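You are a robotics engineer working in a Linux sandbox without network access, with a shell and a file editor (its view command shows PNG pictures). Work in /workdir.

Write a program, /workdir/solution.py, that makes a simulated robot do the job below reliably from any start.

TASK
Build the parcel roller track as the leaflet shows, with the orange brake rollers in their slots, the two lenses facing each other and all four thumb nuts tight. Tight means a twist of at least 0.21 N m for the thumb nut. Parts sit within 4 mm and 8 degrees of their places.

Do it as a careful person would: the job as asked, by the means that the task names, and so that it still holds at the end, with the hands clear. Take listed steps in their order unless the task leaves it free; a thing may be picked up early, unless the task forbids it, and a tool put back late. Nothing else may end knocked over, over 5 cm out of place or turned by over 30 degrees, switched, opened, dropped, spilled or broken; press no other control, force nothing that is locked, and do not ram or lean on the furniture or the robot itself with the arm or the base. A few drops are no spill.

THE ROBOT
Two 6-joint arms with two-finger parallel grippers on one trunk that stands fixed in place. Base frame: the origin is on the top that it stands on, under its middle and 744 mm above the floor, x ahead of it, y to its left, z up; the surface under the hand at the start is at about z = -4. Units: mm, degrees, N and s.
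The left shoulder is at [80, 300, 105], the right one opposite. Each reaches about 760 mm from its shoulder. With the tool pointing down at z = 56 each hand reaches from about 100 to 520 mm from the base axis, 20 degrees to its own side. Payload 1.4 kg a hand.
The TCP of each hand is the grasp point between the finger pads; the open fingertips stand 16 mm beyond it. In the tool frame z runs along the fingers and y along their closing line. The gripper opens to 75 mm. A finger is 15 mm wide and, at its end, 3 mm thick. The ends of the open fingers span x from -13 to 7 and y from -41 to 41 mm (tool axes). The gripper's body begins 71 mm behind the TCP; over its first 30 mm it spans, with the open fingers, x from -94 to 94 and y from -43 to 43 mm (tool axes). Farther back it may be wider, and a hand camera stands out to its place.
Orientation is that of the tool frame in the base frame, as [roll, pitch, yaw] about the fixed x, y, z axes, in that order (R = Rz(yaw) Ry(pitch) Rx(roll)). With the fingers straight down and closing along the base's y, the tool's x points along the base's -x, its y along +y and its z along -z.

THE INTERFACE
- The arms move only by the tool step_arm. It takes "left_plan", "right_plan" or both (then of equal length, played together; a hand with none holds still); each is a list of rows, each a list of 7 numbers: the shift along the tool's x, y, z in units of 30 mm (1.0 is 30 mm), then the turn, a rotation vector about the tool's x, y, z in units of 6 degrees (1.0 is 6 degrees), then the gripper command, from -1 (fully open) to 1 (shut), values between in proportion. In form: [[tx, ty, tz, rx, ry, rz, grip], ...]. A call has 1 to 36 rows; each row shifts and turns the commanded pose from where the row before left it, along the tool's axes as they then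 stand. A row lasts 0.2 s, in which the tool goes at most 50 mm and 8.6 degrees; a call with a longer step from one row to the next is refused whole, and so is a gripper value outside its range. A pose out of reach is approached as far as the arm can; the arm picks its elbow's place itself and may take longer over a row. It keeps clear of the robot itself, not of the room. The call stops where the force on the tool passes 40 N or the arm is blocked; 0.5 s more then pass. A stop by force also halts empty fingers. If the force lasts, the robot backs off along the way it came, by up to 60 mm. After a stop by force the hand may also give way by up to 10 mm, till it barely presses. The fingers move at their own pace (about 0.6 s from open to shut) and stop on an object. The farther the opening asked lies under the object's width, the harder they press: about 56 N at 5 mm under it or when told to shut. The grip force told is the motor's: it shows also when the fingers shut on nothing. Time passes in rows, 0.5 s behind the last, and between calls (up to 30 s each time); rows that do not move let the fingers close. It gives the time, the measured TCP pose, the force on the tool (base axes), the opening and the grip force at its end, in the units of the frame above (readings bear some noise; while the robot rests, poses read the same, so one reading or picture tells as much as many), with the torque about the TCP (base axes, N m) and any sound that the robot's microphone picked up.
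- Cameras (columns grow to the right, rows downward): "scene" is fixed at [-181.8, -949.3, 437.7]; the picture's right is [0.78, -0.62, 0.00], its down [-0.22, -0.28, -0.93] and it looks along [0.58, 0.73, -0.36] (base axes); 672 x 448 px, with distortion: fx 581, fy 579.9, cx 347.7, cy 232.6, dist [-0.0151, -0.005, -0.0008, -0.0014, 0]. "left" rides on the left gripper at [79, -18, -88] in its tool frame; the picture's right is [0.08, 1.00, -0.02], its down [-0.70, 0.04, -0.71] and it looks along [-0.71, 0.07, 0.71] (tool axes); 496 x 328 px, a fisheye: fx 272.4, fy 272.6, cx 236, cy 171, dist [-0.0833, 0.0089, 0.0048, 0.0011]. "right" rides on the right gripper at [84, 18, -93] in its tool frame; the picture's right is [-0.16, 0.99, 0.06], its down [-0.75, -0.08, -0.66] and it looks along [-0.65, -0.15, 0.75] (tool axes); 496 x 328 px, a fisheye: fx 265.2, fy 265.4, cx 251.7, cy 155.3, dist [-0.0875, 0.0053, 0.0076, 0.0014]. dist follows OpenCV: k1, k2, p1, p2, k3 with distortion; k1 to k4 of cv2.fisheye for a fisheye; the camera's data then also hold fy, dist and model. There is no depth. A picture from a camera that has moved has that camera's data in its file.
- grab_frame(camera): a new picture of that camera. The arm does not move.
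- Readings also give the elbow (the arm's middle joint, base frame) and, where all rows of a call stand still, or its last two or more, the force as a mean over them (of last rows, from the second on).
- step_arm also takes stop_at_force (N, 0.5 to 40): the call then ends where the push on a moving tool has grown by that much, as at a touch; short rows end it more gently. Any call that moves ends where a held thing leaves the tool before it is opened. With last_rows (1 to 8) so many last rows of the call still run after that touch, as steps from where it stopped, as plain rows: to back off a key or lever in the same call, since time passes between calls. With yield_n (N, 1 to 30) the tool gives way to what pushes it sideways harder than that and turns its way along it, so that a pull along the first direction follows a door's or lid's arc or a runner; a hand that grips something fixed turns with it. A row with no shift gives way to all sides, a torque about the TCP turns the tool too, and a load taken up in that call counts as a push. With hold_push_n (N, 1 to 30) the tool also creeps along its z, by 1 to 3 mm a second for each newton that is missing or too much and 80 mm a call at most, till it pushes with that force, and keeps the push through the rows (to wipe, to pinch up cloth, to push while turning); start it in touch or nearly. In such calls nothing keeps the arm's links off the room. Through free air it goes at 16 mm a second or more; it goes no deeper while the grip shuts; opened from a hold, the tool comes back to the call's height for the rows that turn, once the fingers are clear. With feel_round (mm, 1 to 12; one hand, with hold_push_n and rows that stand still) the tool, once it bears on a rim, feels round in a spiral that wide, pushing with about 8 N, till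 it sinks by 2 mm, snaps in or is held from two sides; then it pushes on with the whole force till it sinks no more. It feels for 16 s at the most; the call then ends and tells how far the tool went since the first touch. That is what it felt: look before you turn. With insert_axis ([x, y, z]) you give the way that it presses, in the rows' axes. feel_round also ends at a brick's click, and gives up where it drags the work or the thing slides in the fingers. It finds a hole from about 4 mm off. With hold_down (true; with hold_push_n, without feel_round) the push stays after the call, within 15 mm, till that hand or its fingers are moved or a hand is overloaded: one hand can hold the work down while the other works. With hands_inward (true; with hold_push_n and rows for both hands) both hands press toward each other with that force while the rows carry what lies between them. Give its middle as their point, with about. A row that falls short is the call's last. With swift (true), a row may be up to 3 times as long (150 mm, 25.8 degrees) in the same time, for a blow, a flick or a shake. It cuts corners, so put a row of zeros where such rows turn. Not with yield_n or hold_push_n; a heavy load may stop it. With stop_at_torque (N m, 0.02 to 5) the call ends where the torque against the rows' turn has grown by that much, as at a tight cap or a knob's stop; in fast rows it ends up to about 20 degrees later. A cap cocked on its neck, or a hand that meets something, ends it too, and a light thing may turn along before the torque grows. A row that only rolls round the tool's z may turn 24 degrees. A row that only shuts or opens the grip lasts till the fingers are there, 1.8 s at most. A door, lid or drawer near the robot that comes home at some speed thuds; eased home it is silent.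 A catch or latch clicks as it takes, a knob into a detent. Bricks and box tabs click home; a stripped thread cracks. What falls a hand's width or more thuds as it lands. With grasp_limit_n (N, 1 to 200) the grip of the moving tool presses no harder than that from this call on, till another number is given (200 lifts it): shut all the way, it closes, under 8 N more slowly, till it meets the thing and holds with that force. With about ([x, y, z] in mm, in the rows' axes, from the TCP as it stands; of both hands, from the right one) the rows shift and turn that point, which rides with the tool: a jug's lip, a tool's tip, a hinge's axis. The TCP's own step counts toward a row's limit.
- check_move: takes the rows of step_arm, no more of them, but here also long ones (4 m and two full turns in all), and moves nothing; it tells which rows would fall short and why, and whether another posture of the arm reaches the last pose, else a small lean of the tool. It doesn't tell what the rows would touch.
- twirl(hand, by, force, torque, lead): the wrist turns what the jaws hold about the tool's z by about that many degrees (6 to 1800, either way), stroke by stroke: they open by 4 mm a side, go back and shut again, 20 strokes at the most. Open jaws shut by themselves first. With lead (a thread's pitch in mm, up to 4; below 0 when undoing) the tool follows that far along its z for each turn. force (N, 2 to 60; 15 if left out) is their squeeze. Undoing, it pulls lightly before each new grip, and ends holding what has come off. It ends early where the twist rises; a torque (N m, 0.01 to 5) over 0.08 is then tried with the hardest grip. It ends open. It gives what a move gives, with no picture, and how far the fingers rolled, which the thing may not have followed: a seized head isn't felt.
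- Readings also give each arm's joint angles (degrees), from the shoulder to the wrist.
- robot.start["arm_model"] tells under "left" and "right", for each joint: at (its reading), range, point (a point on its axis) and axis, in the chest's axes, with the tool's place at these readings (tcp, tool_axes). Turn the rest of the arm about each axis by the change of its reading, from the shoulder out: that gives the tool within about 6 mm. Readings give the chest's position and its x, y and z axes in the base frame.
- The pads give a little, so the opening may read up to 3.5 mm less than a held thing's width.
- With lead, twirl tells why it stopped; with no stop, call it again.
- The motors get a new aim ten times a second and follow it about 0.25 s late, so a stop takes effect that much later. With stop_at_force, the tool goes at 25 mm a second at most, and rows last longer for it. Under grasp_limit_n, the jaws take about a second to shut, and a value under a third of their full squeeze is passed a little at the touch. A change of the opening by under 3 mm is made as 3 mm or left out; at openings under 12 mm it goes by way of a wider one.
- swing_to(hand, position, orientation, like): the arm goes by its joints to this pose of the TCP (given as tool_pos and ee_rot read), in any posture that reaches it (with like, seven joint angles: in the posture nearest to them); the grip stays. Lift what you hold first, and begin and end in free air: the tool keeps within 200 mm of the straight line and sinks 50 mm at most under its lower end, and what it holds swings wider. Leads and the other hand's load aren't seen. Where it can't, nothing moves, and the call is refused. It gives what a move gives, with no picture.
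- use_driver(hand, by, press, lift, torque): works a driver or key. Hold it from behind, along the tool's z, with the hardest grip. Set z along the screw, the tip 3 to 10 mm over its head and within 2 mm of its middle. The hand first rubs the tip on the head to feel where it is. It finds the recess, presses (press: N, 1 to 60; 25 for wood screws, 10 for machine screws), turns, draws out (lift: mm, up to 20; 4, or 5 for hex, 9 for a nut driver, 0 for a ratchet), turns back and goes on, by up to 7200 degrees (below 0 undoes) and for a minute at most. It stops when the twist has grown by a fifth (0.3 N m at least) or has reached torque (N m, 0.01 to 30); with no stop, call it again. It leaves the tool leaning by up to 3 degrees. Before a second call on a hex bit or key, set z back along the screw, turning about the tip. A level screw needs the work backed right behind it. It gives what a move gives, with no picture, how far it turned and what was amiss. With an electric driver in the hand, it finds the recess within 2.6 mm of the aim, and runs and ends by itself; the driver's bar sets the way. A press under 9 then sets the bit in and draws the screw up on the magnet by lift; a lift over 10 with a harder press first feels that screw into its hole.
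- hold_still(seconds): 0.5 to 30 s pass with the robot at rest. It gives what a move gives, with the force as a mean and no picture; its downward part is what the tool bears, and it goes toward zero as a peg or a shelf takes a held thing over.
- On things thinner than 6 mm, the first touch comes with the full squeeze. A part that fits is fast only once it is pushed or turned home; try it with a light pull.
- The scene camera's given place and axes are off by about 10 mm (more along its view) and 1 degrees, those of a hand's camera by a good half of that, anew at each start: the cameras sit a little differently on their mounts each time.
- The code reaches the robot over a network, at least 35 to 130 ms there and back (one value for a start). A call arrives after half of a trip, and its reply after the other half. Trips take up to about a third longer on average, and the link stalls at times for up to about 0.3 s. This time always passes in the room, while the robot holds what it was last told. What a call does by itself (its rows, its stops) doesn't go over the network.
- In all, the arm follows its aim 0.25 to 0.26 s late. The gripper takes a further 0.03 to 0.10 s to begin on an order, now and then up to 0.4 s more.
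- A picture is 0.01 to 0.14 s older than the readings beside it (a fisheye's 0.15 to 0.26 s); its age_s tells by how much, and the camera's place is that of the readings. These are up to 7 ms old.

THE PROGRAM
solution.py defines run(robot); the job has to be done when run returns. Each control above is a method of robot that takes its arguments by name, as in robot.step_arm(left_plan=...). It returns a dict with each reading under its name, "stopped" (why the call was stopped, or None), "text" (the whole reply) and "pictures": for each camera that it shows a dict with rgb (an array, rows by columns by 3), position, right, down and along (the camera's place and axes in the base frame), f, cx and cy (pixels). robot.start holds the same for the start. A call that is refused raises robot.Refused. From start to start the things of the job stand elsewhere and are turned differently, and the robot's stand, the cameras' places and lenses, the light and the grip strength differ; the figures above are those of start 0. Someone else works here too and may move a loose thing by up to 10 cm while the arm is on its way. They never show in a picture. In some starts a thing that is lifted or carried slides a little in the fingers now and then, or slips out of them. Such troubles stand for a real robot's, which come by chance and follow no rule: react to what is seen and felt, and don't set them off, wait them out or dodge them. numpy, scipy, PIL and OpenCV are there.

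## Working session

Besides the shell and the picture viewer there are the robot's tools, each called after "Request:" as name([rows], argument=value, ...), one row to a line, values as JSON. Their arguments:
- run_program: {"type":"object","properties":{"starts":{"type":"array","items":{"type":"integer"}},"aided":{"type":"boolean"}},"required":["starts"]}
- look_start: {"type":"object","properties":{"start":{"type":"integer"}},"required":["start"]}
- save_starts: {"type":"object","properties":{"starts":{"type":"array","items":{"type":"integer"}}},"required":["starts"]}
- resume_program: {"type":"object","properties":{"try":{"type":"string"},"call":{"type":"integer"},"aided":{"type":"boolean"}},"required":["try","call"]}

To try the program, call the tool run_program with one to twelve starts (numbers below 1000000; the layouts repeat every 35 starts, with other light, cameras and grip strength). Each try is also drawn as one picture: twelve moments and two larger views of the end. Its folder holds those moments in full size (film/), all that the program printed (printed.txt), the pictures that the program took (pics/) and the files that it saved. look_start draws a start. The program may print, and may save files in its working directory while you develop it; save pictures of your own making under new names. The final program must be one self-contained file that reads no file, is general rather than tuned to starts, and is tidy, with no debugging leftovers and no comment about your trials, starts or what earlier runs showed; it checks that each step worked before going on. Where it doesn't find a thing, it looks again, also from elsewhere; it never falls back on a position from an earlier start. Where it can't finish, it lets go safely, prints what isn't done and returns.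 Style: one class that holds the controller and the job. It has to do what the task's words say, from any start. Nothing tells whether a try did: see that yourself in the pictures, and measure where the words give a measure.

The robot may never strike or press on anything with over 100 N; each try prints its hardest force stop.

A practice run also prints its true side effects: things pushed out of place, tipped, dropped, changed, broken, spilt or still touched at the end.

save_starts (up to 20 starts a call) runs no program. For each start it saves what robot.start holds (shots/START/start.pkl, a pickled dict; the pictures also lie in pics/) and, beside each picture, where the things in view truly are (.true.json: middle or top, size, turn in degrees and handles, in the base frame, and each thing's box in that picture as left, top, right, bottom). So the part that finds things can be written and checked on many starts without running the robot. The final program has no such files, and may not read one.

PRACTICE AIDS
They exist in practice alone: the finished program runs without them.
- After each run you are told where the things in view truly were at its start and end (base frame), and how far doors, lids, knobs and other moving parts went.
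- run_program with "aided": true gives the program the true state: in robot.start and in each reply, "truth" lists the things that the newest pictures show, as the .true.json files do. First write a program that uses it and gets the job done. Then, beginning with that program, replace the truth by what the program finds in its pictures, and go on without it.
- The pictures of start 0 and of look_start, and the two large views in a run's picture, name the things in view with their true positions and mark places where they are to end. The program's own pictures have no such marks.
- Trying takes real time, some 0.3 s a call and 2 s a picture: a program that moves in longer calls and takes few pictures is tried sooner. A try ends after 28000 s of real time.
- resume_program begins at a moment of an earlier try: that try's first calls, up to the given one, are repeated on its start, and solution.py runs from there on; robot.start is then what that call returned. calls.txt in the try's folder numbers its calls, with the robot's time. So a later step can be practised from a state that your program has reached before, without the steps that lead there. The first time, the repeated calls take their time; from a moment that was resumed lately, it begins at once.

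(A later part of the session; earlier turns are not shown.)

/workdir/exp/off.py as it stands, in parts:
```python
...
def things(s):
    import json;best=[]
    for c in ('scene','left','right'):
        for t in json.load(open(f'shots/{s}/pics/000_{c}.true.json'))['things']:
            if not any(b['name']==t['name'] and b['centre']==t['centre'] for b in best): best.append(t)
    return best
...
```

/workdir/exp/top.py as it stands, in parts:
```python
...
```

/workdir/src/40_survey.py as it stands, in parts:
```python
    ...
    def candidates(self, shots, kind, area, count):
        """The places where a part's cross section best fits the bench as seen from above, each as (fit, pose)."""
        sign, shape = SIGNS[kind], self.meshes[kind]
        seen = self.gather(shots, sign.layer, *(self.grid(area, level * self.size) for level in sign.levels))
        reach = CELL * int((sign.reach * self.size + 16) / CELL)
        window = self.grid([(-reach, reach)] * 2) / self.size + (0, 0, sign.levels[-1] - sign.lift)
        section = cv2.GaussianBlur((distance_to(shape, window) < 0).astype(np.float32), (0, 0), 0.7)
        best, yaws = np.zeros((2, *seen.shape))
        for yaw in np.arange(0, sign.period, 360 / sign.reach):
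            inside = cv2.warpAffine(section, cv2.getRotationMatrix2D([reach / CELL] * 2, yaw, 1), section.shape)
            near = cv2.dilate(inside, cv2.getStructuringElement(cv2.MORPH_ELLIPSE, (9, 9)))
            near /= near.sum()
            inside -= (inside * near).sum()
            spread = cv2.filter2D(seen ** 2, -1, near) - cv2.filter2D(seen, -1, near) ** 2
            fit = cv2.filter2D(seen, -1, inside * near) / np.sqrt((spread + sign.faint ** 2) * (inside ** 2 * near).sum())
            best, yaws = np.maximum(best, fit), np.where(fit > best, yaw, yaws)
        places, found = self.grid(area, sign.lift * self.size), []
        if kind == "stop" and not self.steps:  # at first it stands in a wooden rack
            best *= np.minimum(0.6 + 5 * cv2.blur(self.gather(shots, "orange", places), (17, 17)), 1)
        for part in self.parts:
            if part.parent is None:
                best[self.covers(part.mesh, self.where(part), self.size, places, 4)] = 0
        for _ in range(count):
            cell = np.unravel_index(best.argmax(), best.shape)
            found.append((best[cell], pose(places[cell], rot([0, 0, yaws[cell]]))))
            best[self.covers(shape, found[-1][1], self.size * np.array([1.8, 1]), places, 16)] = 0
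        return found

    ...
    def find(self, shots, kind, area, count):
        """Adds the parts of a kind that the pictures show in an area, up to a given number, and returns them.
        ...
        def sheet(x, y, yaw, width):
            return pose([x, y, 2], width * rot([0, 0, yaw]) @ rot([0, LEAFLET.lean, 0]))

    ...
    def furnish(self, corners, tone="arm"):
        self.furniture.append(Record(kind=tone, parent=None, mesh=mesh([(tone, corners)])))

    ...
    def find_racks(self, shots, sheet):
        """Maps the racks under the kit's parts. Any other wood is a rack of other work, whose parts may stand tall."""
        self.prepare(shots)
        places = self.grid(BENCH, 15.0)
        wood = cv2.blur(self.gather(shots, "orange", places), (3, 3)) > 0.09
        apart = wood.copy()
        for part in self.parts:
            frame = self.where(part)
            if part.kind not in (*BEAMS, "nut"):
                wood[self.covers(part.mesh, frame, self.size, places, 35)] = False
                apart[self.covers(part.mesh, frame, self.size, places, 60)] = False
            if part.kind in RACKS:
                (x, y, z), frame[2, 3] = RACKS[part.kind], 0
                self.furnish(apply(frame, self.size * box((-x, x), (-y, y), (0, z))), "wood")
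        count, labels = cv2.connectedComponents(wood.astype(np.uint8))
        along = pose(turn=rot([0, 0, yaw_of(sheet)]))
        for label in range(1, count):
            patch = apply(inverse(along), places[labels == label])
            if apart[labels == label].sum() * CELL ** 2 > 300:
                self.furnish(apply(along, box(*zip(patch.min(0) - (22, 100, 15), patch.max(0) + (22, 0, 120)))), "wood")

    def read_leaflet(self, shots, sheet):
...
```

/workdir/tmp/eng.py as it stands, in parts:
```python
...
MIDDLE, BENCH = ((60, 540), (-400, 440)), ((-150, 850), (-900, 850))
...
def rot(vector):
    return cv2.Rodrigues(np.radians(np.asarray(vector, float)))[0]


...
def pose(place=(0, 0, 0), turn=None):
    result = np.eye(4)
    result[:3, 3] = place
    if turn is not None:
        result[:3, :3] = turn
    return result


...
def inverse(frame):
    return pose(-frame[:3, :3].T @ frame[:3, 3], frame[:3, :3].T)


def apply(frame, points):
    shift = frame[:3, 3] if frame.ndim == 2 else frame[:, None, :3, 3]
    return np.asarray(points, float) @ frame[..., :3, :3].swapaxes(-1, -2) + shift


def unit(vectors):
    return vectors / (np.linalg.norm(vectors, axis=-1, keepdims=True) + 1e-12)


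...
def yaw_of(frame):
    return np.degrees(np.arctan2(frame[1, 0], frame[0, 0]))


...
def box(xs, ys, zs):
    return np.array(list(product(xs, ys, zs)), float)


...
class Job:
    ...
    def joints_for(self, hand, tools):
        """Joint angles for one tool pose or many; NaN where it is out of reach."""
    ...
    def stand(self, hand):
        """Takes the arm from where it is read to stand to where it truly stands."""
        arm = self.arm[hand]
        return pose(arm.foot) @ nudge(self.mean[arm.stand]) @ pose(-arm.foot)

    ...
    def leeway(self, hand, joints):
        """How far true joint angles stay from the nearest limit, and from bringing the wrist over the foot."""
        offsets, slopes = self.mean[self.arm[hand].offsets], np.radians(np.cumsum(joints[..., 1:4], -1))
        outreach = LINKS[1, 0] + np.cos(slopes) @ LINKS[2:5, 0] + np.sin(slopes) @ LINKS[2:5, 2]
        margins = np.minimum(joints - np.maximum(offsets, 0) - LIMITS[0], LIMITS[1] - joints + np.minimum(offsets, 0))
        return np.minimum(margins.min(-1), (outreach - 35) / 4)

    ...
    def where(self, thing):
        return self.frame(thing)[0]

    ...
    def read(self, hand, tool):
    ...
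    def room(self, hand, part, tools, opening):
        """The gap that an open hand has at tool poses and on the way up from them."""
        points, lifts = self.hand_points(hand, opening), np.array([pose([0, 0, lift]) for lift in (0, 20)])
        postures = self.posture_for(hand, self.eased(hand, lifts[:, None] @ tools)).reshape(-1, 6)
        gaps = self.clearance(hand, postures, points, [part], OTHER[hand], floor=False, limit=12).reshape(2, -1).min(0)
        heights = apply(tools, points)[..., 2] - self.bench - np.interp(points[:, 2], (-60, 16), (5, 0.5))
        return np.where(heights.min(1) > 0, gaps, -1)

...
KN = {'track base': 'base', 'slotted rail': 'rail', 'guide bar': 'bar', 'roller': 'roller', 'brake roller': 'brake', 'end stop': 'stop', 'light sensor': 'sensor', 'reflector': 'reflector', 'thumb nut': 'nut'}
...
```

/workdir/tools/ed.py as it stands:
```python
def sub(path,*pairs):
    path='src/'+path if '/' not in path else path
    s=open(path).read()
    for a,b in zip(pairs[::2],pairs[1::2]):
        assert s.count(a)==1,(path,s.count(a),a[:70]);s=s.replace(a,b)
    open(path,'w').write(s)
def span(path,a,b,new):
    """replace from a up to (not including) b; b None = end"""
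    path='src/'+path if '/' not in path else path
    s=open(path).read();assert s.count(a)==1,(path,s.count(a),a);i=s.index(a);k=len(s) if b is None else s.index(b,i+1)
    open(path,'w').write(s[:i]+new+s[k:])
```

```bash
cd /workdir; cat src/70_job.py src/30_motion.py; cat dev/full.py dev/drag.py; ls runs | tail -20; cat exp/top.py
```

```text
    # ---- The job

    def advance(self, step):
        """Does the next piece of work of one of the leaflet's steps."""
        seats = [seat for seat in step if not seat.done]
        kind = seats[0].kind
        seats = [seat for seat in seats if seat.kind == kind]
        for seat in seats:
            if seat.part:
                self.tighten(seat)
                return
        if len(self.loose(kind)) < len(seats):
            self.search_for(kind, len(seats) - len(self.loose(kind)))
        if not self.loose(kind):
            raise Trouble(f"no {kind} is seen")
        if kind in BLOCKS:
            self.face_lens(self.loose(kind)[0])
        move = self.next_move(seats)
        self.say("==", kind, move.hand, move.cost, move.grip[:3, 2], move.grip[:3, 3], self.where(move.part)[:2, 3], "to", move.seat.local[:2, 3], bool(move.seat.parent), "t", self.reply["t"])  # DEV
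        if np.isinf(move.cost):
            if kind == "nut":
                self.drag(move.part)
            self.lose(move.part, "couldn't be taken from where it lay")
        self.pick(move)
        if move.seat.parent:
            self.place(move)
        else:
            self.set_down(move)

    def free_hands(self):
        """Sets down whatever the hands hold, opens them and lifts them clear."""
        for hand, arm in self.arm.items():
            if part := arm.held:
                self.rise(hand, 45)
                for spot in islice(self.spots(part), 60):
                    moves = [Record(hand=hand, part=part, seat=spot, put=put, aside=np.eye(4)) for put in self.variants(part.kind)[0]]
                    costs = self.effort(hand, part, np.array([self.aim(move, 0) for move in moves]), 25, 8)
                    if costs.min() < 6:
                        self.set_down(moves[costs.argmin()])
                        if part.kind in UPRIGHTS:
                            break
                        self.lose(part, "was set down, to be sought afresh")
            elif self.tool(hand)[2, 3] < 110:
                self.set_grip(hand, arm.width + 7)
                self.rise(hand, 50)

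    def build(self):
        """Works through the leaflet. After a mishap it frees the hands and takes the work up again, as long as that gets on."""
        mishaps, most = 0, 0
        while mishaps < 12:
            try:
                if self.steps:
                    self.free_hands()
                else:
                    self.survey()
                for step in self.steps:
                    while not all(seat.done for seat in step):
                        self.checkpoint(step[0].kind)  # DEV
                        self.advance(step)
                return
            except (Trouble, self.robot.Refused) as trouble:
                self.say("TROUBLE", trouble)  # DEV
                print("Mishap:", trouble)
                done = sum(seat.done for seat in sum(self.steps, []))
                mishaps, most = 1 + mishaps * (done <= most), max(done, most)

    def finish(self):
        """Takes the hands away and tells what isn't done."""
        for action in (self.free_hands, lambda: self.rest("left"), lambda: self.rest("right")):
            with suppress(Trouble, self.robot.Refused):
                action()
        undone = [seat.kind for seat in sum(self.steps, []) if not seat.done] if self.steps else ["everything"]
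        print("Not done: " + ", ".join(undone) if undone else "The track is built.")

    # ---- Moving

    @staticmethod
    def tool_reading(reply, hand):
        return pose(reply[hand + "_tool_pos"], Rotation.from_euler("xyz", reply[hand + "_ee_rot"], degrees=True).as_matrix())

    def read(self, hand, tool):
        arm, joints = self.arm[hand], self.joints_for(hand, tool)
        moved = joints - arm.joints
        moved *= np.abs(moved) > 0.06
        arm.joints, arm.sag = joints, SAG * self.torques(hand, joints, WEIGHTS)
        arm.play = np.clip(arm.play + moved / PLAY, -1, 1)
        keep = np.exp(-np.abs(moved).max() / 25 - np.minimum(np.abs(moved) / 2, 0.15))
        self.loosen(arm.slack, SLACK * np.sqrt(1 - keep ** 2), keep)
        arm.fingers.mesh = finger_mesh(round(arm.width))

    def order(self, control, **arguments):
        reply = self.reply = getattr(self.robot, control)(**arguments)
        for hand, arm in self.arm.items():
            arm.width = reply[hand + "_width"]
            self.read(hand, self.tool_reading(reply, hand))
        return reply

    def anchor(self, hand, aim):
        """Sets the commanded pose outright, since it creeps over many rows and is lost at a stop."""
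        self.arm[hand].aim = aim
        with suppress(self.robot.Refused):
            self.order("swing_to", hand=hand, position=aim[:3, 3].tolist(),
                       orientation=Rotation.from_matrix(aim[:3, :3]).as_euler("xyz", degrees=True).tolist())

    def send(self, hand, commands, **options):
        """Commands joint angles one after the other. Tells whether the robot went through them all."""
        arm, rows = self.arm[hand], []
        for goal in self.links(hand, commands)[-1]:
            step = inverse(arm.aim) @ goal
            for left in range(int(max(np.linalg.norm(step[:3, 3]) / 49, np.linalg.norm(rotvec(step[:3, :3])) / 8.4)) + 1, 0, -1):
                step = inverse(arm.aim) @ goal
                step = np.append(step[:3, 3], rotvec(step[:3, :3])) / left
                arm.aim = arm.aim @ nudge(step)
                rows.append([*(step / np.repeat([30, 6], 3)).tolist(), arm.grip])
        for first in range(0, len(rows), 36):
            reply = self.order("step_arm", **{hand + "_plan": rows[first:first + 36]}, **options)
            if reply["stopped"] or "out of reach" in reply["text"]:
                self.anchor(hand, self.tool_reading(reply, hand))
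                return False
        return True

    def follow(self, hand, postures, rest=2, free=True, push=0.0, **options):
        """Goes through true joint angles. While a joint moves, its command runs ahead by what its friction takes.

        In free air it learns that friction. With a push (N) it bears down so hard on the way.
        """
        arm, last, commands = self.arm[hand], self.posture(hand), []
        before, shift = arm.joints, arm.joints - PLAY * arm.play + arm.sag - last
        load = [(6, FITS[arm.held.kind].weight * self.size ** 3, arm.held.local[:3, 3])] if arm.held else []
        way, travel = np.zeros(6), np.zeros(6)
        for joints in postures:
            moving = np.abs(joints - last) > 0.03
            way, travel = np.where(moving, np.sign(joints - last), way), travel + moving * np.abs(joints - last)
            last = np.where(moving, joints, last)
            own, borne = self.torques(hand, last, WEIGHTS), self.torques(hand, last, load)
            neutral = np.where(way, last + shift - SAG * own + PLAY * way, before) - GIVE * borne - 0.03 * own
            lead = way * (FRICTION + DRAG * np.abs(own + borne)) + (way < 0) * arm.trim[0] + (way > 0) * arm.trim[1]
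            commands.append(neutral + lead + GIVE * self.torques(hand, last, [(6, push, (0, 0, 10))]))
        went = self.send(hand, np.array(commands + commands[-1:] * rest + [neutral]), **options)
        arm.play = np.where(travel > 1.5, way, arm.play)
        if went and free:
            trust = np.where(np.abs(arm.joints - before) < 0.06, 0.8, 0.3) * [way < 0, way > 0]
            arm.trim = np.clip(arm.trim + trust * (last - self.posture(hand)), -0.9, 0.9)
        self.note("follow", hand=hand, way=way, travel=travel, lead=commands[-1] - arm.joints, q=arm.joints, err=postures[-1] - self.posture(hand), held=arm.held and arm.held.kind, free=free)  # DEV
        if arm.held and arm.width < FITS[arm.held.kind].width * self.size * 0.75 - 3.5:
            self.lose(arm.held)
        return went

    def miss(self, hand, goal, point):
        """How far a point of the tool has to shift, and the tool to turn, to reach a pose."""
        tool = self.tool(hand)
        return np.append(apply(goal, point) - apply(tool, point), rotvec(goal[:3, :3] @ tool[:3, :3].T))

    def steer(self, hand, goal, point, weights, free=True):
        """A small step toward a pose by as few joints as pays, since each joint that moves adds its jerk."""
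        tool, slopes = self.tool_frame(hand)
        slopes = weights[:, None] * (adjoint(pose(-apply(tool, point))) @ slopes[:, self.arm[hand].slack])
        miss, options = weights * self.miss(hand, goal, point), []
        for used in np.array(list(product((0, 1), repeat=6)))[1:]:
            step = np.linalg.lstsq(slopes * used, miss, rcond=1e-3)[0]
            options.append((np.square(miss - slopes @ step).sum() + np.square(slopes * used * JERK).sum(), step))
        step = min(options, key=lambda option: option[0])[1]
        return self.follow(hand, self.posture(hand) + np.outer([0.6, 1], step), free=free)

    def line(self, start, goal, step):
        shift, turn = goal[:3, 3] - start[:3, 3], rotvec(goal[:3, :3] @ start[:3, :3].T)
        count = int(max(np.linalg.norm(shift), 3 * np.linalg.norm(turn)) / step) + 2
        return np.array([pose(start[:3, 3] + share * shift, rot(share * turn) @ start[:3, :3])
                         for share in np.linspace(0, 1, count + 1)[1:]])

    def glide(self, hand, goal, step=8.0, **manner):
        """Moves the tool along a straight line, as far as the arm reaches."""
        postures = self.posture_for(hand, self.eased(hand, self.line(self.tool(hand), goal, step)))
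        postures = postures[np.cumsum(np.isnan(postures[:, 0])) == 0]
        return len(postures) > 0 and self.follow(hand, postures, **manner)

    # ---- Keeping clear

    @staticmethod
    def camera_points(mount):
        """Points round a hand's camera and along its stalk, in the tool's frame."""
        housing = apply(mount, box((-13, 13), (-13, 13), (-27, 0)))
        return np.vstack([housing, np.linspace(housing.mean(0), (-13, 0, -122), 5)])

    def hand_points(self, hand, opening=None):
        """Points all over the hand in the tool's frame: as it is, with what it holds, or empty and opened as given."""
        arm = self.arm[hand]
        sections = finger_sections(arm.width if opening is None else opening)
        points = [lattice(*zip(*spans), 45) for spans in HULL[6]]
        points.append(self.camera_points(arm.camera.local @ nudge(self.mean[arm.camera.delta])))
        sections = np.concatenate([sections, np.linspace(sections[:, :, 2], sections[:, :, 3], 5, axis=2)[:, :, 1:-1]], 2)
        points.append(np.linspace(sections[:, :-1], sections[:, 1:], 2, endpoint=False).reshape(-1, 3))
        if arm.held is not None and opening is None:
            shape = arm.held.mesh
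            points.append(apply(inverse(self.tool(hand)) @ self.where(arm.held), self.size * lattice(shape.low, shape.high, 36)))
        return np.vstack(points)

    def clearance(self, hand, postures, points=None, skip=(), resting=None, floor=True, limit=40.0):
        """How far the arm and its load stay from everything, for many postures. A resting arm is given a wide berth."""
        arm, points = self.arm[hand], self.hand_points(hand) if points is None else points
        frames = self.stand(hand) @ np.array(self.links(hand, postures))
        own = distance_to(arm.hull[1].mesh, apply(np.linalg.inv(frames[1]) @ frames[6], points)).min(1)
        points = np.hstack([apply(frames[6], points)]
                           + [apply(frames[link], lattice(*zip(*HULL[link][0]), 75)) for link in (2, 3)])
        gaps = np.minimum(points[..., 2] - (self.bench if floor else -np.inf), limit)
        for thing, frame in self.scenery(resting):
            if thing.parent == hand and thing is not arm.hull[-1] or thing in skip:
                continue
            shape, scale, berth = thing.mesh, self.scale_of(thing), 18 if resting and thing.parent == resting else 0
            bounds = apply(frame, box(*zip(shape.low * scale - berth, shape.high * scale + berth)))
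            near = ((points > bounds.min(0) - limit) & (points < bounds.max(0) + limit)).all(2)
            if near.any():
                gaps[near] = np.minimum(gaps[near], scale * distance_to(shape, apply(inverse(frame), points[near]) / scale) - berth)
        return np.minimum(gaps.min(1), own)

    def route(self, hand, goal):
        """A clear way to a posture: the direct one if it will do, else one that arches over or round."""
        start = self.posture(hand)
        share = np.linspace(0, 1, int(np.abs(goal - start).max() / 7) + 12)[:, None]
        ends = self.clearance(hand, np.array([start, goal]))
        limit = min(self.leeway(hand, start), self.leeway(hand, goal), 0) - 0.01
        for spread in (0, 0.25, 0.5, 0.8, 1.1, 1.5, 1.5, 2, 2, 2.5):
            detours = spread * self.random.normal([0, -12, -12, 0, 0, 0], [8, 10, 12, 12, 8, 10], (10 if spread else 1, 1, 6))
            paths = start + (goal - start) * share ** 2 * (3 - 2 * share) + detours * np.sin(np.pi * share)
            paths = paths[self.leeway(hand, paths).min(1) >= limit]
            if not len(paths):
                continue
            flat = paths.reshape(-1, 6)
            places = self.links(hand, flat)[-1][:, :3, 3].reshape(len(paths), -1, 3)
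            needs = [end - 1 + 0.2 * np.linalg.norm(places - places[:, [k]], axis=2) for k, end in zip((0, -1), ends)]
            clear = (self.clearance(hand, flat).reshape(len(paths), -1) >= np.minimum(np.minimum(*needs), 28)).all(1)
            if clear.any():
                return min(paths[clear], key=lambda path: np.abs(np.diff(path, axis=0)).sum())
        return None

    def travel(self, hand, goal, path=None):
        """Takes the arm to a posture through free air, gathering and losing speed gently."""
        path = self.route(hand, goal) if path is None else path
        if path is None:
            raise Trouble(f"no clear way for the {hand} arm")
        tools = self.links(hand, path)[-1]
        shifts = np.linalg.norm(np.diff(tools[:, :3, 3], axis=0), axis=1)
        turns = np.linalg.norm(rotvec(tools[1:, :3, :3] @ tools[:-1, :3, :3].transpose(0, 2, 1)), axis=1)
        rows = np.append(0, np.cumsum(np.maximum(shifts / 45, turns / 8) + 1e-6))
        marks = rows[-1] * (1 - np.cos(np.linspace(0, np.pi, int(1.6 * rows[-1]) + 4)[1:])) / 2
        if not self.follow(hand, np.column_stack([np.interp(marks, rows, joint) for joint in path.T]), rest=1):
            raise Trouble(f"the {hand} arm was stopped on its way")
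        self.anchor(hand, self.arm[hand].aim)

    def viewpoint(self, hand, target, distance, elevation, bearings):
        """A clear posture for seeing a point about as far off and as steeply as asked, and toward one of some bearings, if any."""
        count, mount = 4000, inverse(self.tool(hand)) @ self.where(self.arm[hand].camera)
        draws = self.random.normal(size=(count, 5)) * 1.3
        azimuths, rolls = self.random.uniform(-180, 180, (2, count))
        sights = Rotation.from_euler("zyz", np.column_stack([rolls, 90 + elevation + 14 * draws[:, 0], azimuths]), degrees=True)
        aside = Rotation.from_euler("xy", draws[:, 1:3] * (3, 8) - (15, 0), degrees=True)
        cameras = np.tile(np.eye(4), (count, 1, 1))
        cameras[:, :3, :3] = (sights * aside).as_matrix()
        cameras[:, :3, 3] = target - sights.apply((0, 0, 1)) * distance * np.exp(0.2 * draws[:, [3]])
        postures = self.posture_for(hand, cameras @ inverse(mount))
        costs = np.square(draws[:, :4]).sum(1) + np.abs(postures - self.posture(hand)).max(1) / 40
        if len(bearings):
            costs += (np.abs(wrap(azimuths[:, None] - bearings)).min(1) / 25) ** 2
        best = np.argsort(costs)[:min(250, np.isfinite(costs).sum())]
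        others = [(thing, frame) for thing, frame in self.scenery() if thing.parent != hand]
        for number in best[self.clearance(hand, postures[best]) >= 35] if len(best) else []:
            back = inverse(cameras[number])
            sight = apply(back, target)
            if self.cast([(thing, back @ frame) for thing, frame in others], unit(sight)[None]).depth[0] > np.linalg.norm(sight) - 45:
                return postures[number]
        return None
def main(j):
    if 'CP' in globals(): j.restore(CP)
    t=time.time();j.build();j.finish();j.checkpoint('end');j.say('real',time.time()-t,'cpu',time.process_time())
def main(j):
    j.survey();j.checkpoint('drag')
    for _ in range(2):
        nut=max(j.loose('nut'),key=lambda p:min(np.linalg.norm(j.where(p)[:3,3]-a.foot) for a in j.arm.values()))
        c=j.ways(nut,j.where(nut),taking=True).costs.min();j.say('far',j.where(nut)[:2,3],c)
        if np.isfinite(c): break
        j.drag(nut);j.snap(j.nearer(j.where(nut)[:3,3])[0])
        with suppress(Trouble): j.lose(nut)
        j.search_for('nut',1)
    print(''.join(l for l in open('say.txt') if 'calib' not in l)[-900:])
024_start112
024_start113
024_start114
024_start116
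024_start117
025_start120
025_start121
025_start122
025_start123
025_start124
025_start125
025_start126
025_start127
025_start128
025_start129
026_start0
027_start10
027_start14
027_start45
027_start49
# top view of a run's sweep with the mapped furniture: top.py run...
exec(open('exp/ov.py').read())
def load(run):
    R=Run(run);j=R.j;shots=[R.at(n['call']) for n in R.snaps[:24]]
    j.restore(sorted(glob.glob(R.dir+'/cp_*.pkl'))[0]);j.meshes={k:mesh(v) for k,v in kit_solids().items()};j.prepare(shots);return j,shots
def f(run):
    j,shots=load(run)
    if os.environ.get('NEW'): j.say=lambda*a:0;j.find_racks(shots,j.find_leaflets(shots))
    return topview(j,shots,run)
if 'top.py' in sys.argv[0]: sheet(par(f,sys.argv[1:]),2)
```

```bash
cd /workdir; cat exp/ov.py; cat dev/common.py; grep -E "find|far|drag" runs/027_start45/say.txt runs/027_start10/say.txt | cut -c1-200; OMP_NUM_THREADS=1 python3 exp/top.py 027_start45 027_start10
```

```text
# overlay viewer: ov.py run cols zoom call call ... (calls: nearest picture at or before; a-b ranges); env RAW=1 no overlay
exec(open('exp/off.py').read())
import os
class Run:
    def __init__(s,run):
        s.dir='runs/'+run;s.r=pickle.load(open(s.dir+'/rec.pkl','rb'));s.snaps=[n for n in s.r['notes'] if n['what']=='snap']
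        cps=sorted(glob.glob(s.dir+'/cp_*.pkl'));st=int(run.split('start')[1].split('_')[0])
        s.j=j=Dev.__new__(Dev);j.notes=[];j.out=sys.stdout;j.robot=Record(log=[]);j.restore(cps[0]);j.reply={}
        for a in j.arm.values(): a.bias=getattr(a,"bias",slice(-6,None))
        s.pics=sorted((p for p in glob.glob(s.dir+'/pics/*.png') if not os.path.basename(p).startswith('000')),key=lambda p:int(os.path.basename(p).split('_')[0]))
        j.meshes={k:mesh(v) for k,v in kit_solids().items()};j.report=lambda *a:None
    def at(s,call,after=True):
        k=max(i for i,n in enumerate(s.snaps) if n['call']<=call);n=s.snaps[k];j=s.j
        j.parts=[]
        for kind,par_,local,delta in n['parts']:
            j.parts.append(Record(kind=kind,parent=j.parts[0] if par_=='base' else par_,local=local,delta=delta,mesh=j.meshes[kind],share=None,sides=np.zeros(4)))
        j.base=j.parts[0] if j.parts else None;m=n.get('after',n['mean']) if after else n['mean']
        m=np.append(m,np.zeros(6));j.mean=m.copy();j.cov=n['cov'].astype(float) if 'cov' in n else np.eye(len(m))*1e-4
        for (h,a),x,w in zip(j.arm.items(),n['stance'],n['widths']): a.joints,a.sag,a.play=x;a.width=w;a.fingers.mesh=finger_mesh(round(w))
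        path=s.pics[k-len(s.snaps)];assert n['hand'] in path
        s.note=n;return j.develop(n['hand'],load_pic(path))
if __name__=='__main__' and 'ov.py' in sys.argv[0]:
    R=Run(sys.argv[1]);cols,z=int(sys.argv[2]),float(sys.argv[3]);ims=[]
    calls=[]
    for a in sys.argv[4:]:
        calls+=[n['call'] for n in R.snaps if int(a.split('-')[0])<=n['call']<=int(a.split('-')[1])] if '-' in a else [int(a)]
    for c in calls:
        sh=R.at(c)
        if os.environ.get('RAW'): R.j.parts=[];R.j.furniture=[]
        R.j.furniture=[];im=draw(R.j,sh,z)[::-1,::-1].copy();cv2.putText(im,f"{R.note['call']} {sh.hand}",(4,16),0,.55,(0,255,255),1);ims.append(im)
    sheet(ims,cols)


import pickle, time, traceback, sys, os
np.set_printoptions(precision=2, suppress=True, linewidth=200)
KN = {'track base': 'base', 'slotted rail': 'rail', 'guide bar': 'bar', 'roller': 'roller', 'brake roller': 'brake', 'end stop': 'stop', 'light sensor': 'sensor', 'reflector': 'reflector', 'thumb nut': 'nut'}


OUT = [sys.stdout]


class Spy:
    def __init__(s, robot):
        s.r, s.start, s.Refused, s.log, s.truth = robot, robot.start, robot.Refused, [], robot.start.get('truth')

    def __getattr__(s, name):
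        def f(**k):
            try: r = getattr(s.r, name)(**k)
            except s.Refused as e:
                s.log.append((name, k, str(e))); print(len(s.log), 'REFUSED', name, str(e)[:200]); raise
            s.log.append((name, k, {a: b for a, b in r.items() if a != 'pictures'})); s.truth = r.get('truth', s.truth); s.last = r
            extra = {a: b for a, b in r.items() if b is not None and not a.startswith(('left_', 'right_', 'chest')) and a not in ('t', 'text', 'pictures', 'truth') and 'allow a turn' not in a and 'stopped in' not in a}
            if extra and name != 'grab_frame': print(len(s.log), 'EXTRA', name, str(extra)[:300], file=OUT[0], flush=True)
            return r
        return f


class Dev(Job):
    def __init__(self, robot):
        self.notes = []; self.out = open('say.txt', 'w') if hasattr(robot, 'step_arm') else sys.stdout; OUT[0] = self.out
        if 'CP' in globals(): self.robot = Spy(robot); self.reply = robot.start
        else: super().__init__(Spy(robot))

    def note(self, what, **k): self.notes.append(dict(what=what, call=len(self.robot.log), tag=getattr(self, 'tag', ''), **k))
    def say(self, *a): print(len(self.robot.log), *[round(x, 2) if isinstance(x, float) else x for x in a], file=self.out, flush=True)
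    def checkpoint(self, name, **more):
        import types
        class P(pickle.Pickler):
            def reducer_override(s, o): return (types.SimpleNamespace, (), vars(o)) if isinstance(o, Record) else NotImplemented
        n = len(self.robot.log) + getattr(self, 'n0', 0)
        with open(f'cp_{n:04d}_{name}.pkl', 'wb') as f: P(f).dump(({k: v for k, v in vars(self).items() if k not in ('robot', 'out', 'notes', 'album', 'reply', 'trials')} | dict(n0=n), more))
    def restore(self, path):
        class U(pickle.Unpickler):
            def find_class(s, m, n): return Record if n == 'SimpleNamespace' else super().find_class(m, n)
        st, more = U(open(path, 'rb') if isinstance(path, str) else path).load(); vars(self).update(st); return Record(**more)
    def report(self, *a): pass
    def show(self, what, m):
        (F, sl), bs = self.frame(m.part), self.frame(self.base)[1]
        M = np.array([adjoint(pose(-p))[:2] @ (sl - bs) for p in apply(F, self.ends(m.part))]); sd = np.sqrt(np.einsum('pij,jk,pik->p', M, self.cov, M))
        self.say(what, self.offsets(m).ravel().round(1), 'sd', sd.max().round(1), 'sh', np.array([m.part.share or 0, self.base.share or 0]), self.mean[m.part.delta].round(1), self.mean[self.arm[m.hand].bias][[0, 2, 4]].round(1), self.reply.get(m.hand + '_ft_force', ''))
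    def snap(self, hand):
        s = super().snap(hand); self.note('snap', hand=hand, mean=self.mean.copy(), held=[a.held and [p is a.held for p in self.parts].index(True) for a in self.arm.values()], stance=[x[:3] for x in s.stance], widths=[a.width for a in self.arm.values()], parts=[(p.kind, 'base' if p.parent is self.base and p is not self.base else p.parent, p.local, p.delta) for p in self.parts]); return s
    def look(self, hand, *a):
        s = super().look(hand, *a); self.notes[-1].update(after=self.mean.copy(), shares=[p.share for p in self.parts], points=[p.points for p in self.parts]); return s
    def save(self): pickle.dump(dict(log=self.robot.log, notes=self.notes, start={a: b for a, b in self.robot.start.items() if a != 'pictures'}), open('rec.pkl', 'wb'))


def run(robot):
    j = Dev(robot)
    try: main(j)
    except Exception: traceback.print_exc(file=sys.stdout)
    j.save()
runs/027_start45/say.txt:84 find rail [0.51 0.49 0.03]
runs/027_start45/say.txt:84 find bar [0.59 0.54]
runs/027_start45/say.txt:84 find roller [0.8  0.8  0.77 0.72 0.71 0.71 0.08]
runs/027_start45/say.txt:84 find brake [0.64 0.63 0.12]
runs/027_start45/say.txt:84 find sensor [0.58]
runs/027_start45/say.txt:84 find reflector [0.53]
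runs/027_start45/say.txt:84 find stop [0.33 0.13]
runs/027_start45/say.txt:84 find nut [0.68 0.65 0.59 0.33 0.29]
runs/027_start45/say.txt:119 far [ 480.22 -890.62] inf
runs/027_start45/say.txt:119 == drag right [ 90.   123.   -66.57] -30.11 [ 480.22 -890.62] 233.6
runs/027_start10/say.txt:84 find rail [0.55 0.53 0.  ]
runs/027_start10/say.txt:84 find bar [0.6  0.56]
runs/027_start10/say.txt:84 find roller [0.81 0.79 0.79 0.74 0.71 0.65 0.07]
runs/027_start10/say.txt:84 find brake [0.63 0.62 0.09]
runs/027_start10/say.txt:84 find sensor [0.63]
runs/027_start10/say.txt:84 find reflector [0.57 0.07]
runs/027_start10/say.txt:84 find stop [0.34 0.17]
runs/027_start10/say.txt:84 find nut [0.69 0.69 0.61 0.46 0.38]
runs/027_start10/say.txt:118 far [ 788.93 -143.62] inf
runs/027_start10/say.txt:118 == drag right [-105.    114.      0.11] inf [ 788.93 -143.62] 221.1
runs/027_start10/say.txt:128 find nut [0.64 0.5 ]
runs/027_start10/say.txt:128 far [ 787.13 -144.04] inf
runs/027_start10/say.txt:128 == drag right [-105.    114.      0.11] inf [ 787.13 -144.04] 238.9
runs/027_start10/say.txt:138 find nut [0.64 0.15]
```

View /workdir/tmp/a.png

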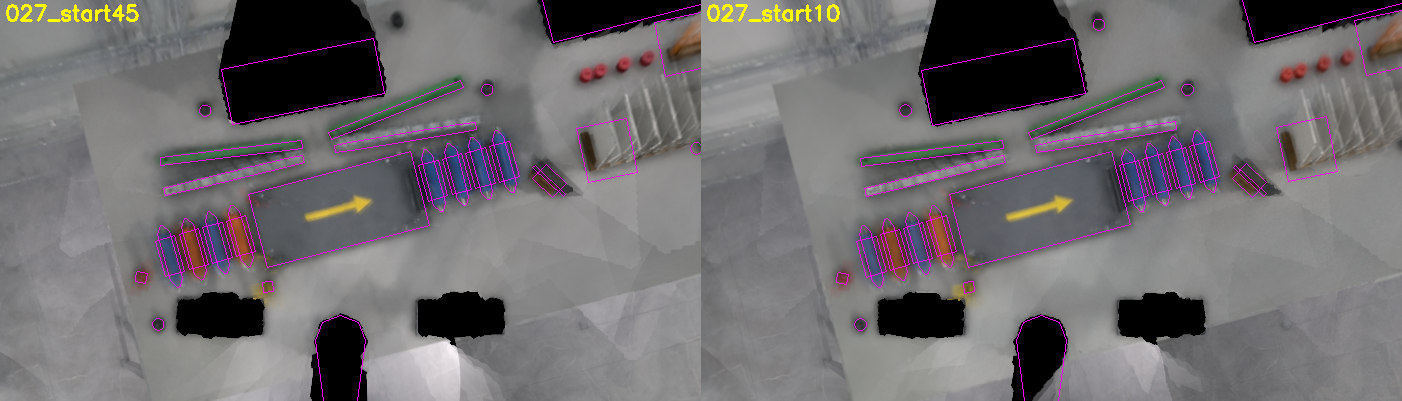

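```bash
cd /workdir; cat exp/off.py | head -60; cat > exp/t30.py <<'E'
import json,glob,numpy as np
np.set_printoptions(precision=0,suppress=True,linewidth=200)
allp=[]
for s in range(35):
    T={}
    for f in glob.glob(f'shots/{s}/**/*.true.json',recursive=True):
        d=json.load(open(f))
        for t in (d if isinstance(d,list) else d.get('things',d)):
            T[t['name']+str(np.round(t.get('middle',t.get('top')),0))]=t
    if s==0: print(list(T.values())[:2], sorted({t['name'] for t in T.values()}))
    b=[t for t in T.values() if t['name']=='track base'][0]
    c=np.array(b.get('middle',b.get('top')))[:2]
    ours=[(np.linalg.norm(np.array(t.get('middle',t.get('top')))[:2]-c),t['name']) for t in T.values()]
    print(s,[(round(d),n) for d,n in sorted(ours) if d>480][:9])
E
python3 exp/t30.py | cut -c1-330
```

```text
import glob,pickle,sys
_s=''.join(open(f).read() for f in sorted(glob.glob('src/*.py')))+open('dev/common.py').read()+open('dev/aid.py').read()
open('tmp/eng.py','w').write(_s);exec(compile(_s,'tmp/eng.py','exec'))
def job(st): return Dev(Record(start=pickle.load(open(f'shots/{st}/start.pkl','rb')),Refused=KeyError))
def things(s):
    import json;best=[]
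    for c in ('scene','left','right'):
        for t in json.load(open(f'shots/{s}/pics/000_{c}.true.json'))['things']:
            if not any(b['name']==t['name'] and b['centre']==t['centre'] for b in best): best.append(t)
    return best
def load_pic(path):
    import json;d=json.load(open(path.replace('.png','.json')));d=d.get('camera_data',d);d['rgb']=cv2.imread(path)[...,::-1];return d
def shot_of(j,path,width=None):
    h='left' if 'left' in path else 'right';p=load_pic(path)
    if width is not None:j.arm[h].width=width
    j.read(h,j.camera_pose(p)@inverse(j.arm[h].camera.local));return j.develop(h,p)
SV=[0,1,4,6,8,10,13,14,15,16,18,23]
def album(st,run='021'):
    al,start=pickle.load(open(glob.glob(f'runs/{run}_start{st}/album.pkl')[0],'rb'));j=Dev(Record(start=start,Refused=KeyError));shots=[]
    for h,p,T,W in al:
        for o in HANDS: j.arm[o].width=W[o];j.read(o,T[o])
        shots.append(s:=j.develop(h,p));s.layers={k:v.astype(np.float16) for k,v in s.layers.items()}
    return j,shots
def calibrated(st):
    j,shots=album(st);H={h:j.arm[h].hull for h in HANDS};j.restore(f'tmp/cp_0000_cal{st}.pkl')
    for h in HANDS:j.arm[h].hull=H[h];j.arm[h].bias=j.unknowns(np.zeros(6))
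    j.prepare(shots)
    return j,shots
def par(f,L):
    from multiprocessing import Pool
    cv2.setNumThreads(1)
    return list(Pool(2).imap(f,L))
def surveyed(st,name='all'):
    j,shots=album(st);H={h:j.arm[h].hull for h in HANDS};j.restore(f'tmp/cp_0000_{name}{st}.pkl')
    for h in HANDS:j.arm[h].hull=H[h]
    j.prepare(shots)
    return j,shots
def topview(j,shots,label='',level=0.0):
    for s in shots:
        for k in range(3): s.layers[k]=np.ascontiguousarray(s.layers['rgb'][...,k])
    im=np.dstack([j.gather(shots,k,j.grid(BENCH,level)) for k in (2,1,0)])
    im=(np.clip(im/200,0,1)**.8*255).astype(np.uint8).copy()
    for p,F in j.scenery():
        if p.parent in HANDS: continue
        c=apply(F,j.scale_of(p)*p.mesh.corners)[:,:2];c=((c-[BENCH[0][0],BENCH[1][0]])/CELL)[:,::-1]
        cv2.polylines(im,[cv2.convexHull(np.round(c).astype(np.int32))],True,(255,0,255),1)
    im=im[::-1,::-1].copy();cv2.putText(im,str(label),(5,20),0,.7,(0,255,255),2);return im
def sheet(R,cols,path='tmp/a.png'):
    R=list(R)+[R[0]*0]*(-len(R)%cols);cv2.imwrite(path,np.vstack([np.hstack(R[i:i+cols]) for i in range(0,len(R),cols)]))
def rel_err(j,T,p):
    b=[t for t in T if t['name']=='track base'][0];Bt=pose([*b['centre'][:2],0],rot([0,0,b['yaw']]))
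    tr=[apply(inverse(Bt),t['centre'])[:2] for t in T if KN[t['name']]==p.kind];q=(inverse(j.where(j.base))@j.where(p))[:2,3]
    return min([np.linalg.norm(q-c) for c in tr],default=-1)AttributeError: 'NoneType' object has no attribute 'rint'

The above exception was the direct cause of the following exception:

Traceback (most recent call last):
  File "/workdir/exp/t30.py", line 9, in <module>
    T[t['name']+str(np.round(t.get('middle',t.get('top')),0))]=t
                    ~~~~~~~~^^^^^^^^^^^^^^^^^^^^^^^^^^^^^^^^
TypeError: loop of ufunc does not support argument 0 of type NoneType which has no callable rint method
```

```bash
cd /workdir; cat > exp/t30.py <<'E'
exec(open('exp/off.py').read())
for s in range(35):
    T=things(s);b=[t for t in T if t['name']=='track base'][0];Bt=pose([*b['centre'][:2],0],rot([0,0,b['yaw']]))
    P=np.array([apply(inverse(Bt),t['centre'])[:2] for t in T]);W=np.array([t['centre'][:2] for t in T])
    d=np.minimum(*[np.linalg.norm(W-(60,y),axis=1) for y in (300,-300)]);k=d.argmax()
    print(s,len(T),P.min(0).round(),P.max(0).round(),np.linalg.norm(P,axis=1).max().round(),'far',KN[T[k]['name']],d[k].round(),'near',KN[T[d.argmin()]['name']],d.min().round())
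E
OMP_NUM_THREADS=1 python3 exp/t30.py | cut -c1-200
```

```text
0 16 [-516.  -62.] [495. 287.] 532.0 far reflector 513.0 near sensor 209.0
1 16 [-427.    0.] [531. 408.] 557.0 far reflector 549.0 near roller 193.0
2 16 [-507.  -58.] [465. 350.] 533.0 far reflector 583.0 near stop 190.0
3 16 [-492. -108.] [508. 204.] 508.0 far bar 489.0 near brake 220.0
4 16 [-438. -195.] [537. 213.] 537.0 far bar 502.0 near sensor 185.0
5 16 [-542.  -96.] [505. 205.] 561.0 far bar 527.0 near sensor 127.0
6 16 [-434. -115.] [466. 307.] 479.0 far sensor 527.0 near reflector 107.0
7 16 [-528. -117.] [483. 312.] 528.0 far reflector 502.0 near stop 212.0
8 16 [-510. -138.] [516. 288.] 535.0 far sensor 570.0 near roller 200.0
9 16 [-515. -165.] [525. 209.] 536.0 far bar 410.0 near brake 148.0
10 16 [-510. -162.] [525. 206.] 536.0 far bar 541.0 near sensor 140.0
11 16 [-506.  -65.] [529. 206.] 532.0 far bar 466.0 near sensor 192.0
12 16 [-515.  -74.] [518. 283.] 519.0 far bar 496.0 near roller 141.0
13 16 [-525.  -81.] [526. 254.] 526.0 far bar 499.0 near stop 161.0
14 16 [-488. -147.] [513. 198.] 534.0 far reflector 513.0 near roller 147.0
15 16 [-532.  -97.] [489. 190.] 541.0 far bar 542.0 near roller 205.0
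16 16 [-468. -255.] [510. 250.] 530.0 far sensor 463.0 near reflector 83.0
17 16 [-437. -172.] [520. 311.] 530.0 far reflector 550.0 near sensor 119.0
18 16 [-478. -167.] [500. 214.] 500.0 far bar 522.0 near base 209.0
19 16 [-430.  -52.] [503. 315.] 504.0 far sensor 487.0 near roller 170.0
20 16 [-491. -141.] [489. 254.] 498.0 far bar 474.0 near roller 182.0
21 16 [-478. -125.] [498. 275.] 513.0 far reflector 522.0 near sensor 145.0
22 16 [-515. -191.] [507. 180.] 527.0 far bar 513.0 near sensor 145.0
23 16 [-446. -221.] [503. 241.] 506.0 far reflector 616.0 near stop 179.0
24 16 [-468. -160.] [484. 196.] 487.0 far bar 491.0 near roller 191.0
25 16 [-458. -202.] [488. 308.] 497.0 far sensor 590.0 near reflector 192.0
26 16 [-523. -118.] [466. 360.] 557.0 far reflector 531.0 near brake 172.0
27 16 [-470.  -34.] [517. 305.] 522.0 far sensor 538.0 near brake 265.0
28 16 [-539.  -33.] [499. 188.] 539.0 far bar 496.0 near roller 181.0
29 16 [-436.  -34.] [498. 287.] 499.0 far bar 543.0 near brake 196.0
30 16 [-468. -137.] [507. 210.] 507.0 far sensor 509.0 near brake 160.0
31 16 [-492. -269.] [462. 222.] 510.0 far bar 498.0 near stop 174.0
32 16 [-479.  -74.] [511. 225.] 511.0 far bar 487.0 near reflector 99.0
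33 16 [-438. -155.] [539. 219.] 539.0 far sensor 472.0 near reflector 141.0
34 16 [-474. -165.] [385. 272.] 522.0 far bar 486.0 near stop 132.0
```

```bash
cd /workdir; cat > /tmp/e.py <<'E'
exec(open('tools/ed.py').read())
sub('src/40_survey.py','''        for part in self.parts:
            if part.parent is None:
                best[self''','''        if self.base:  # the kit lies round its base plate, other work farther off
            best *= np.interp(np.linalg.norm(places - self.where(self.base)[:3, 3], axis=2), (600, 750), (1, 0))
        for part in self.parts:
            if part.parent is None:
                best[self''',
'''        along = pose(turn=rot([0, 0, yaw_of(sheet)]))
''','''        along = pose(sheet[:3, 3], rot([0, 0, yaw_of(sheet)]))
''',
'''                self.furnish(apply(along, box(*zip(patch.min(0) - (22, 100, 15), patch.max(0) + (22, 0, 120)))), "wood")
''','''                end = box(*zip(patch.min(0) - (22, 0, 15), patch.max(0) + (22, 0, 120)))
                beyond = end[0, 1] - np.clip(end[0, 1], -400, 400)
                self.furnish(apply(along, np.vstack([end, end + (0, beyond, 0)])), "wood")
''',
'''Any other wood is a rack of other work, whose parts may stand tall."""''','''Other wood is the end of a rack of other work, with tall parts in it."""''')
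E
python3 /tmp/e.py; cat > exp/t31.py <<'E'
sys_argv=__import__('sys').argv
exec(open('exp/top.py').read())
for run in ('027_start45','027_start10'):
    j,shots=load(run);j.parts=[p for p in j.parts if p.kind!='nut'];j.steps=[]
    f=j.find(shots,'nut',BENCH,4);print([j.where(p)[:2,3].round() for p in f],[(round(t.score,2),t.local[:2,3]) for t in j.trials])
    nut=max(f,key=lambda p:j.where(p)[0,3]);hand='right';self=j
    print(j.mean[j.arm[hand].stand],j.mean[j.arm[hand].offsets],j.size)
    outward = unit((self.where(nut)[:3, 3] - self.arm[hand].foot) * (1, 1, 0))
    for off in (13.65,7,0):
      for roll in (-105,-90,-75,-60,60,75,90,105):
        ang=box([roll],range(108,133,3),[np.degrees(np.arctan2(outward[1], outward[0]))])
        turns = np.array([pose(turn=turn) for turn in Rotation.from_euler("zyz", ang, degrees=True).as_matrix()])
        tools=pose(apply(self.where(nut), [0, 0, 16*j.size]) + off * outward)@turns@pose([0,0,-16])
        q=j.joints_for(hand,inverse(j.stand(hand))@tools)
        print(off,roll,j.leeway(hand,q).round(0),j.room(hand,nut,tools,0).round(0))
E
OMP_NUM_THREADS=1 python3 exp/t31.py | cut -c1-330
```

```text
0 find nut [0.69 0.66 0.6  0.3  0.19]
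[array([ 40., 457.]), array([575., 339.]), array([ 625., -366.]), array([236., 202.])] [(np.float64(0.69), array([ 42.5, 457.5])), (np.float64(0.66), array([575. , 337.5])), (np.float64(0.6), array([ 622.5, -365. ])), (np.float64(0.19), array([ 397.5, -392.5])), (np.float64(0.3), array([230., 205.])), (np.float64(0.17), array([ 
[-0.34  3.51  2.36 -0.01 -1.18  0.  ] [ 0.04  0.7   0.   -0.01  0.94 -0.4 ] 1.0494466950319505
13.65 -105 [12. 12. 12. 12. 13. 13. 13. 13. 13.] [-1. -1. -1. -1. -1. -1. -1. -0.  1.]
13.65 -90 [27. 27. 27. 27. 28. 28. 28. 28. 28.] [-1. -1. -2. -0. -0.  4.  4.  5.  6.]
13.65 -75 [36. 42. 42. 42. 43. 43. 43. 43. 43.] [-1. -1. -0. -1.  5. 10. 11. 12. 12.]
13.65 -60 [39. 45. 51. 57. 57. 57. 58. 58. 58.] [-1. -1. -1. -6. -1.  3.  4.  5.  6.]
13.65 60 [39. 45. 51. 57. 57. 58. 58. 58. 58.] [-1. -1.  0. -0.  1.  2.  8. 12. 12.]
13.65 75 [37. 42. 42. 43. 43. 43. 43. 43. 44.] [-1. -1.  4. 10. 11. 12. 12. 12. 12.]
13.65 90 [27. 27. 27. 28. 28. 28. 28. 29. 29.] [-1. -1.  5.  6.  9. 10. 10. 12. 12.]
13.65 105 [12. 12. 12. 13. 13. 13. 13. 14. 14.] [-1. -1. -1. -1. -1. -1.  0.  4.  5.]
7 -105 [12. 12. 12. 12. 13. 13. 13. 13. 13.] [-1. -1. -1. -1. -1. -1. -5. -5. -3.]
7 -90 [27. 27. 27. 28. 28. 28. 28. 28. 29.] [-1. -1. -2. -2. -2. -1. -2. -1.  0.]
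7 -75 [35. 41. 42. 42. 43. 43. 43. 43. 43.] [-1. -1.  0.  5.  5.  5.  6.  7.  8.]
7 -60 [38. 44. 50. 56. 57. 57. 58. 58. 58.] [-1. -1. -1. -8. -1. -0.  0.  0.  3.]
7 60 [38. 44. 50. 56. 58. 58. 58. 58. 58.] [-1. -1. -2. -4. -3.  2.  8. 12. 12.]
7 75 [36. 42. 42. 43. 43. 43. 43. 43. 44.] [-1. -1.  3.  4.  6. 12. 12. 12. 12.]
7 90 [27. 27. 28. 28. 28. 28. 28. 29. 29.] [-1. -1.  2.  3.  5.  9. 11. 12. 12.]
7 105 [12. 12. 12. 13. 13. 13. 13. 14. 14.] [-1. -1. -1. -1. -1. -1. -0.  1.  3.]
0 -105 [12. 12. 12. 13. 13. 13. 13. 13. 13.] [-1. -1. -1. -1. -1. -1. -8. -8. -4.]
0 -90 [27. 27. 27. 28. 28. 28. 28. 28. 29.] [-1. -1. -7. -9. -6. -4. -5. -5.  0.]
0 -75 [34. 40. 42. 42. 43. 43. 43. 43. 43.] [-1. -1. -2. -2. -2. -1. -1.  2.  7.]
0 -60 [37. 43. 49. 55. 57. 58. 58. 58. 58.] [-1. -1. -1. -7. -2. -2. -2. -2.  3.]
0 60 [37. 43. 49. 55. 58. 58. 58. 58. 58.] [-1. -1. -2. -4. -3.  2.  8. 12. 12.]
0 75 [34. 41. 42. 43. 43. 43. 43. 44. 44.] [-1. -1. -3. -0.  6.  7. 11. 12. 12.]
0 90 [27. 27. 28. 28. 28. 28. 29. 29. 29.] [-1. -1. -0.  1.  4.  4.  7.  8. 10.]
0 105 [12. 12. 13. 13. 13. 13. 13. 14. 14.] [-1. -1. -1. -1. -1. -1. -1. -1.  3.]
0 find nut [0.69 0.68 0.62 0.47 0.17]
[array([ 38., 455.]), array([574., 340.]), array([ 626., -365.]), array([ 789., -144.])] [(np.float64(0.68), array([572.5, 340. ])), (np.float64(0.69), array([ 40. , 457.5])), (np.float64(0.62), array([ 625., -365.])), (np.float64(0.47), array([ 787.5, -142.5])), (np.float64(0.17), array([ 377.5, -332.5])), (np.float64(0.07), ar
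[ 1.21  2.88  1.68  0.01 -1.27  0.  ] [ 0.25  0.48 -0.05  0.24  0.84 -0.16] 1.048888860767034
13.65 -105 [12. 12. 12.  9. -1. nan nan nan nan] [-1. -1. -1. -1. -1. -1. nan nan nan]
13.65 -90 [19. 15. 10.  1. nan nan nan nan nan] [ -1.  -1. -25.  nan  nan  nan  nan  nan  nan]
13.65 -75 [16. 11.  3. nan nan nan nan nan nan] [ -1.  -1. -34.  nan  nan  nan  nan  nan  nan]
13.65 -60 [13.  7. -9. nan nan nan nan nan nan] [-1. -1. -1. -1. nan nan nan nan nan]
13.65 60 [13.  6. nan nan nan nan nan nan nan] [-1. -1. nan nan nan nan nan nan nan]
13.65 75 [16. 11.  3. nan nan nan nan nan nan] [ -1.  -1. -30.  nan  nan  nan  nan  nan  nan]
13.65 90 [19. 15.  9.  0. nan nan nan nan nan] [ -1.  -1. -28.  nan  nan  nan  nan  nan  nan]
13.65 105 [11. 11. 11.  9. -2. nan nan nan nan] [-1. -1. -1. -1. -1. -1. nan nan nan]
7 -105 [12. 12. 12. 12. 10. -2. nan nan nan] [-1. -1. -1. -1. -1. -1. nan nan nan]
7 -90 [24. 21. 17. 10.  0. nan nan nan nan] [ -1.  -1. -25. -25.  nan  nan  nan  nan  nan]
7 -75 [22. 18. 12.  3. nan nan nan nan nan] [ -1.  -1. -34.  nan  nan  nan  nan  nan  nan]
7 -60 [19. 14.  6. nan nan nan nan nan nan] [-1. -1. -1. -1. nan nan nan nan nan]
7 60 [19. 14.  6. nan nan nan nan nan nan] [ -1.  -1. -27.  nan  nan  nan  nan  nan  nan]
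7 75 [21. 17. 11.  2. nan nan nan nan nan] [ -1.  -1. -25.  nan  nan  nan  nan  nan  nan]
7 90 [24. 21. 16. 10. -1. nan nan nan nan] [ -1.  -1. -22. -22.  nan  nan  nan  nan  nan]
7 105 [11. 11. 12. 12.  9. -3. nan nan nan] [-1. -1. -1. -1. -1. -1. nan nan nan]
0 -105 [12. 12. 12. 12. 12.  9. -5. nan nan] [-1. -1. -1. -1. -1. -1. nan nan nan]
0 -90 [27. 26. 22. 17. 10. -2. nan nan nan] [ -1.  -1. -25. -25. -25.  nan  nan  nan  nan]
0 -75 [27. 23. 18. 12.  1. nan nan nan nan] [ -1.  -1. -34. -34.  nan  nan  nan  nan  nan]
0 -60 [25. 20. 14.  5. nan nan nan nan nan] [-1. -1. -1. -1. nan nan nan nan nan]
0 60 [24. 20. 14.  5. nan nan nan nan nan] [ -1.  -1. -21. -19.  nan  nan  nan  nan  nan]
0 75 [26. 23. 18. 11.  0. nan nan nan nan] [ -1.  -1. -19. -18.  nan  nan  nan  nan  nan]
0 90 [26. 26. 22. 17. 10. -3. nan nan nan] [ -1.  -1. -16. -16. -18.  nan  nan  nan  nan]
0 105 [11. 11. 12. 12. 12.  9. -7. nan nan] [-1. -1. -1. -1. -1. -1. nan nan nan]
```

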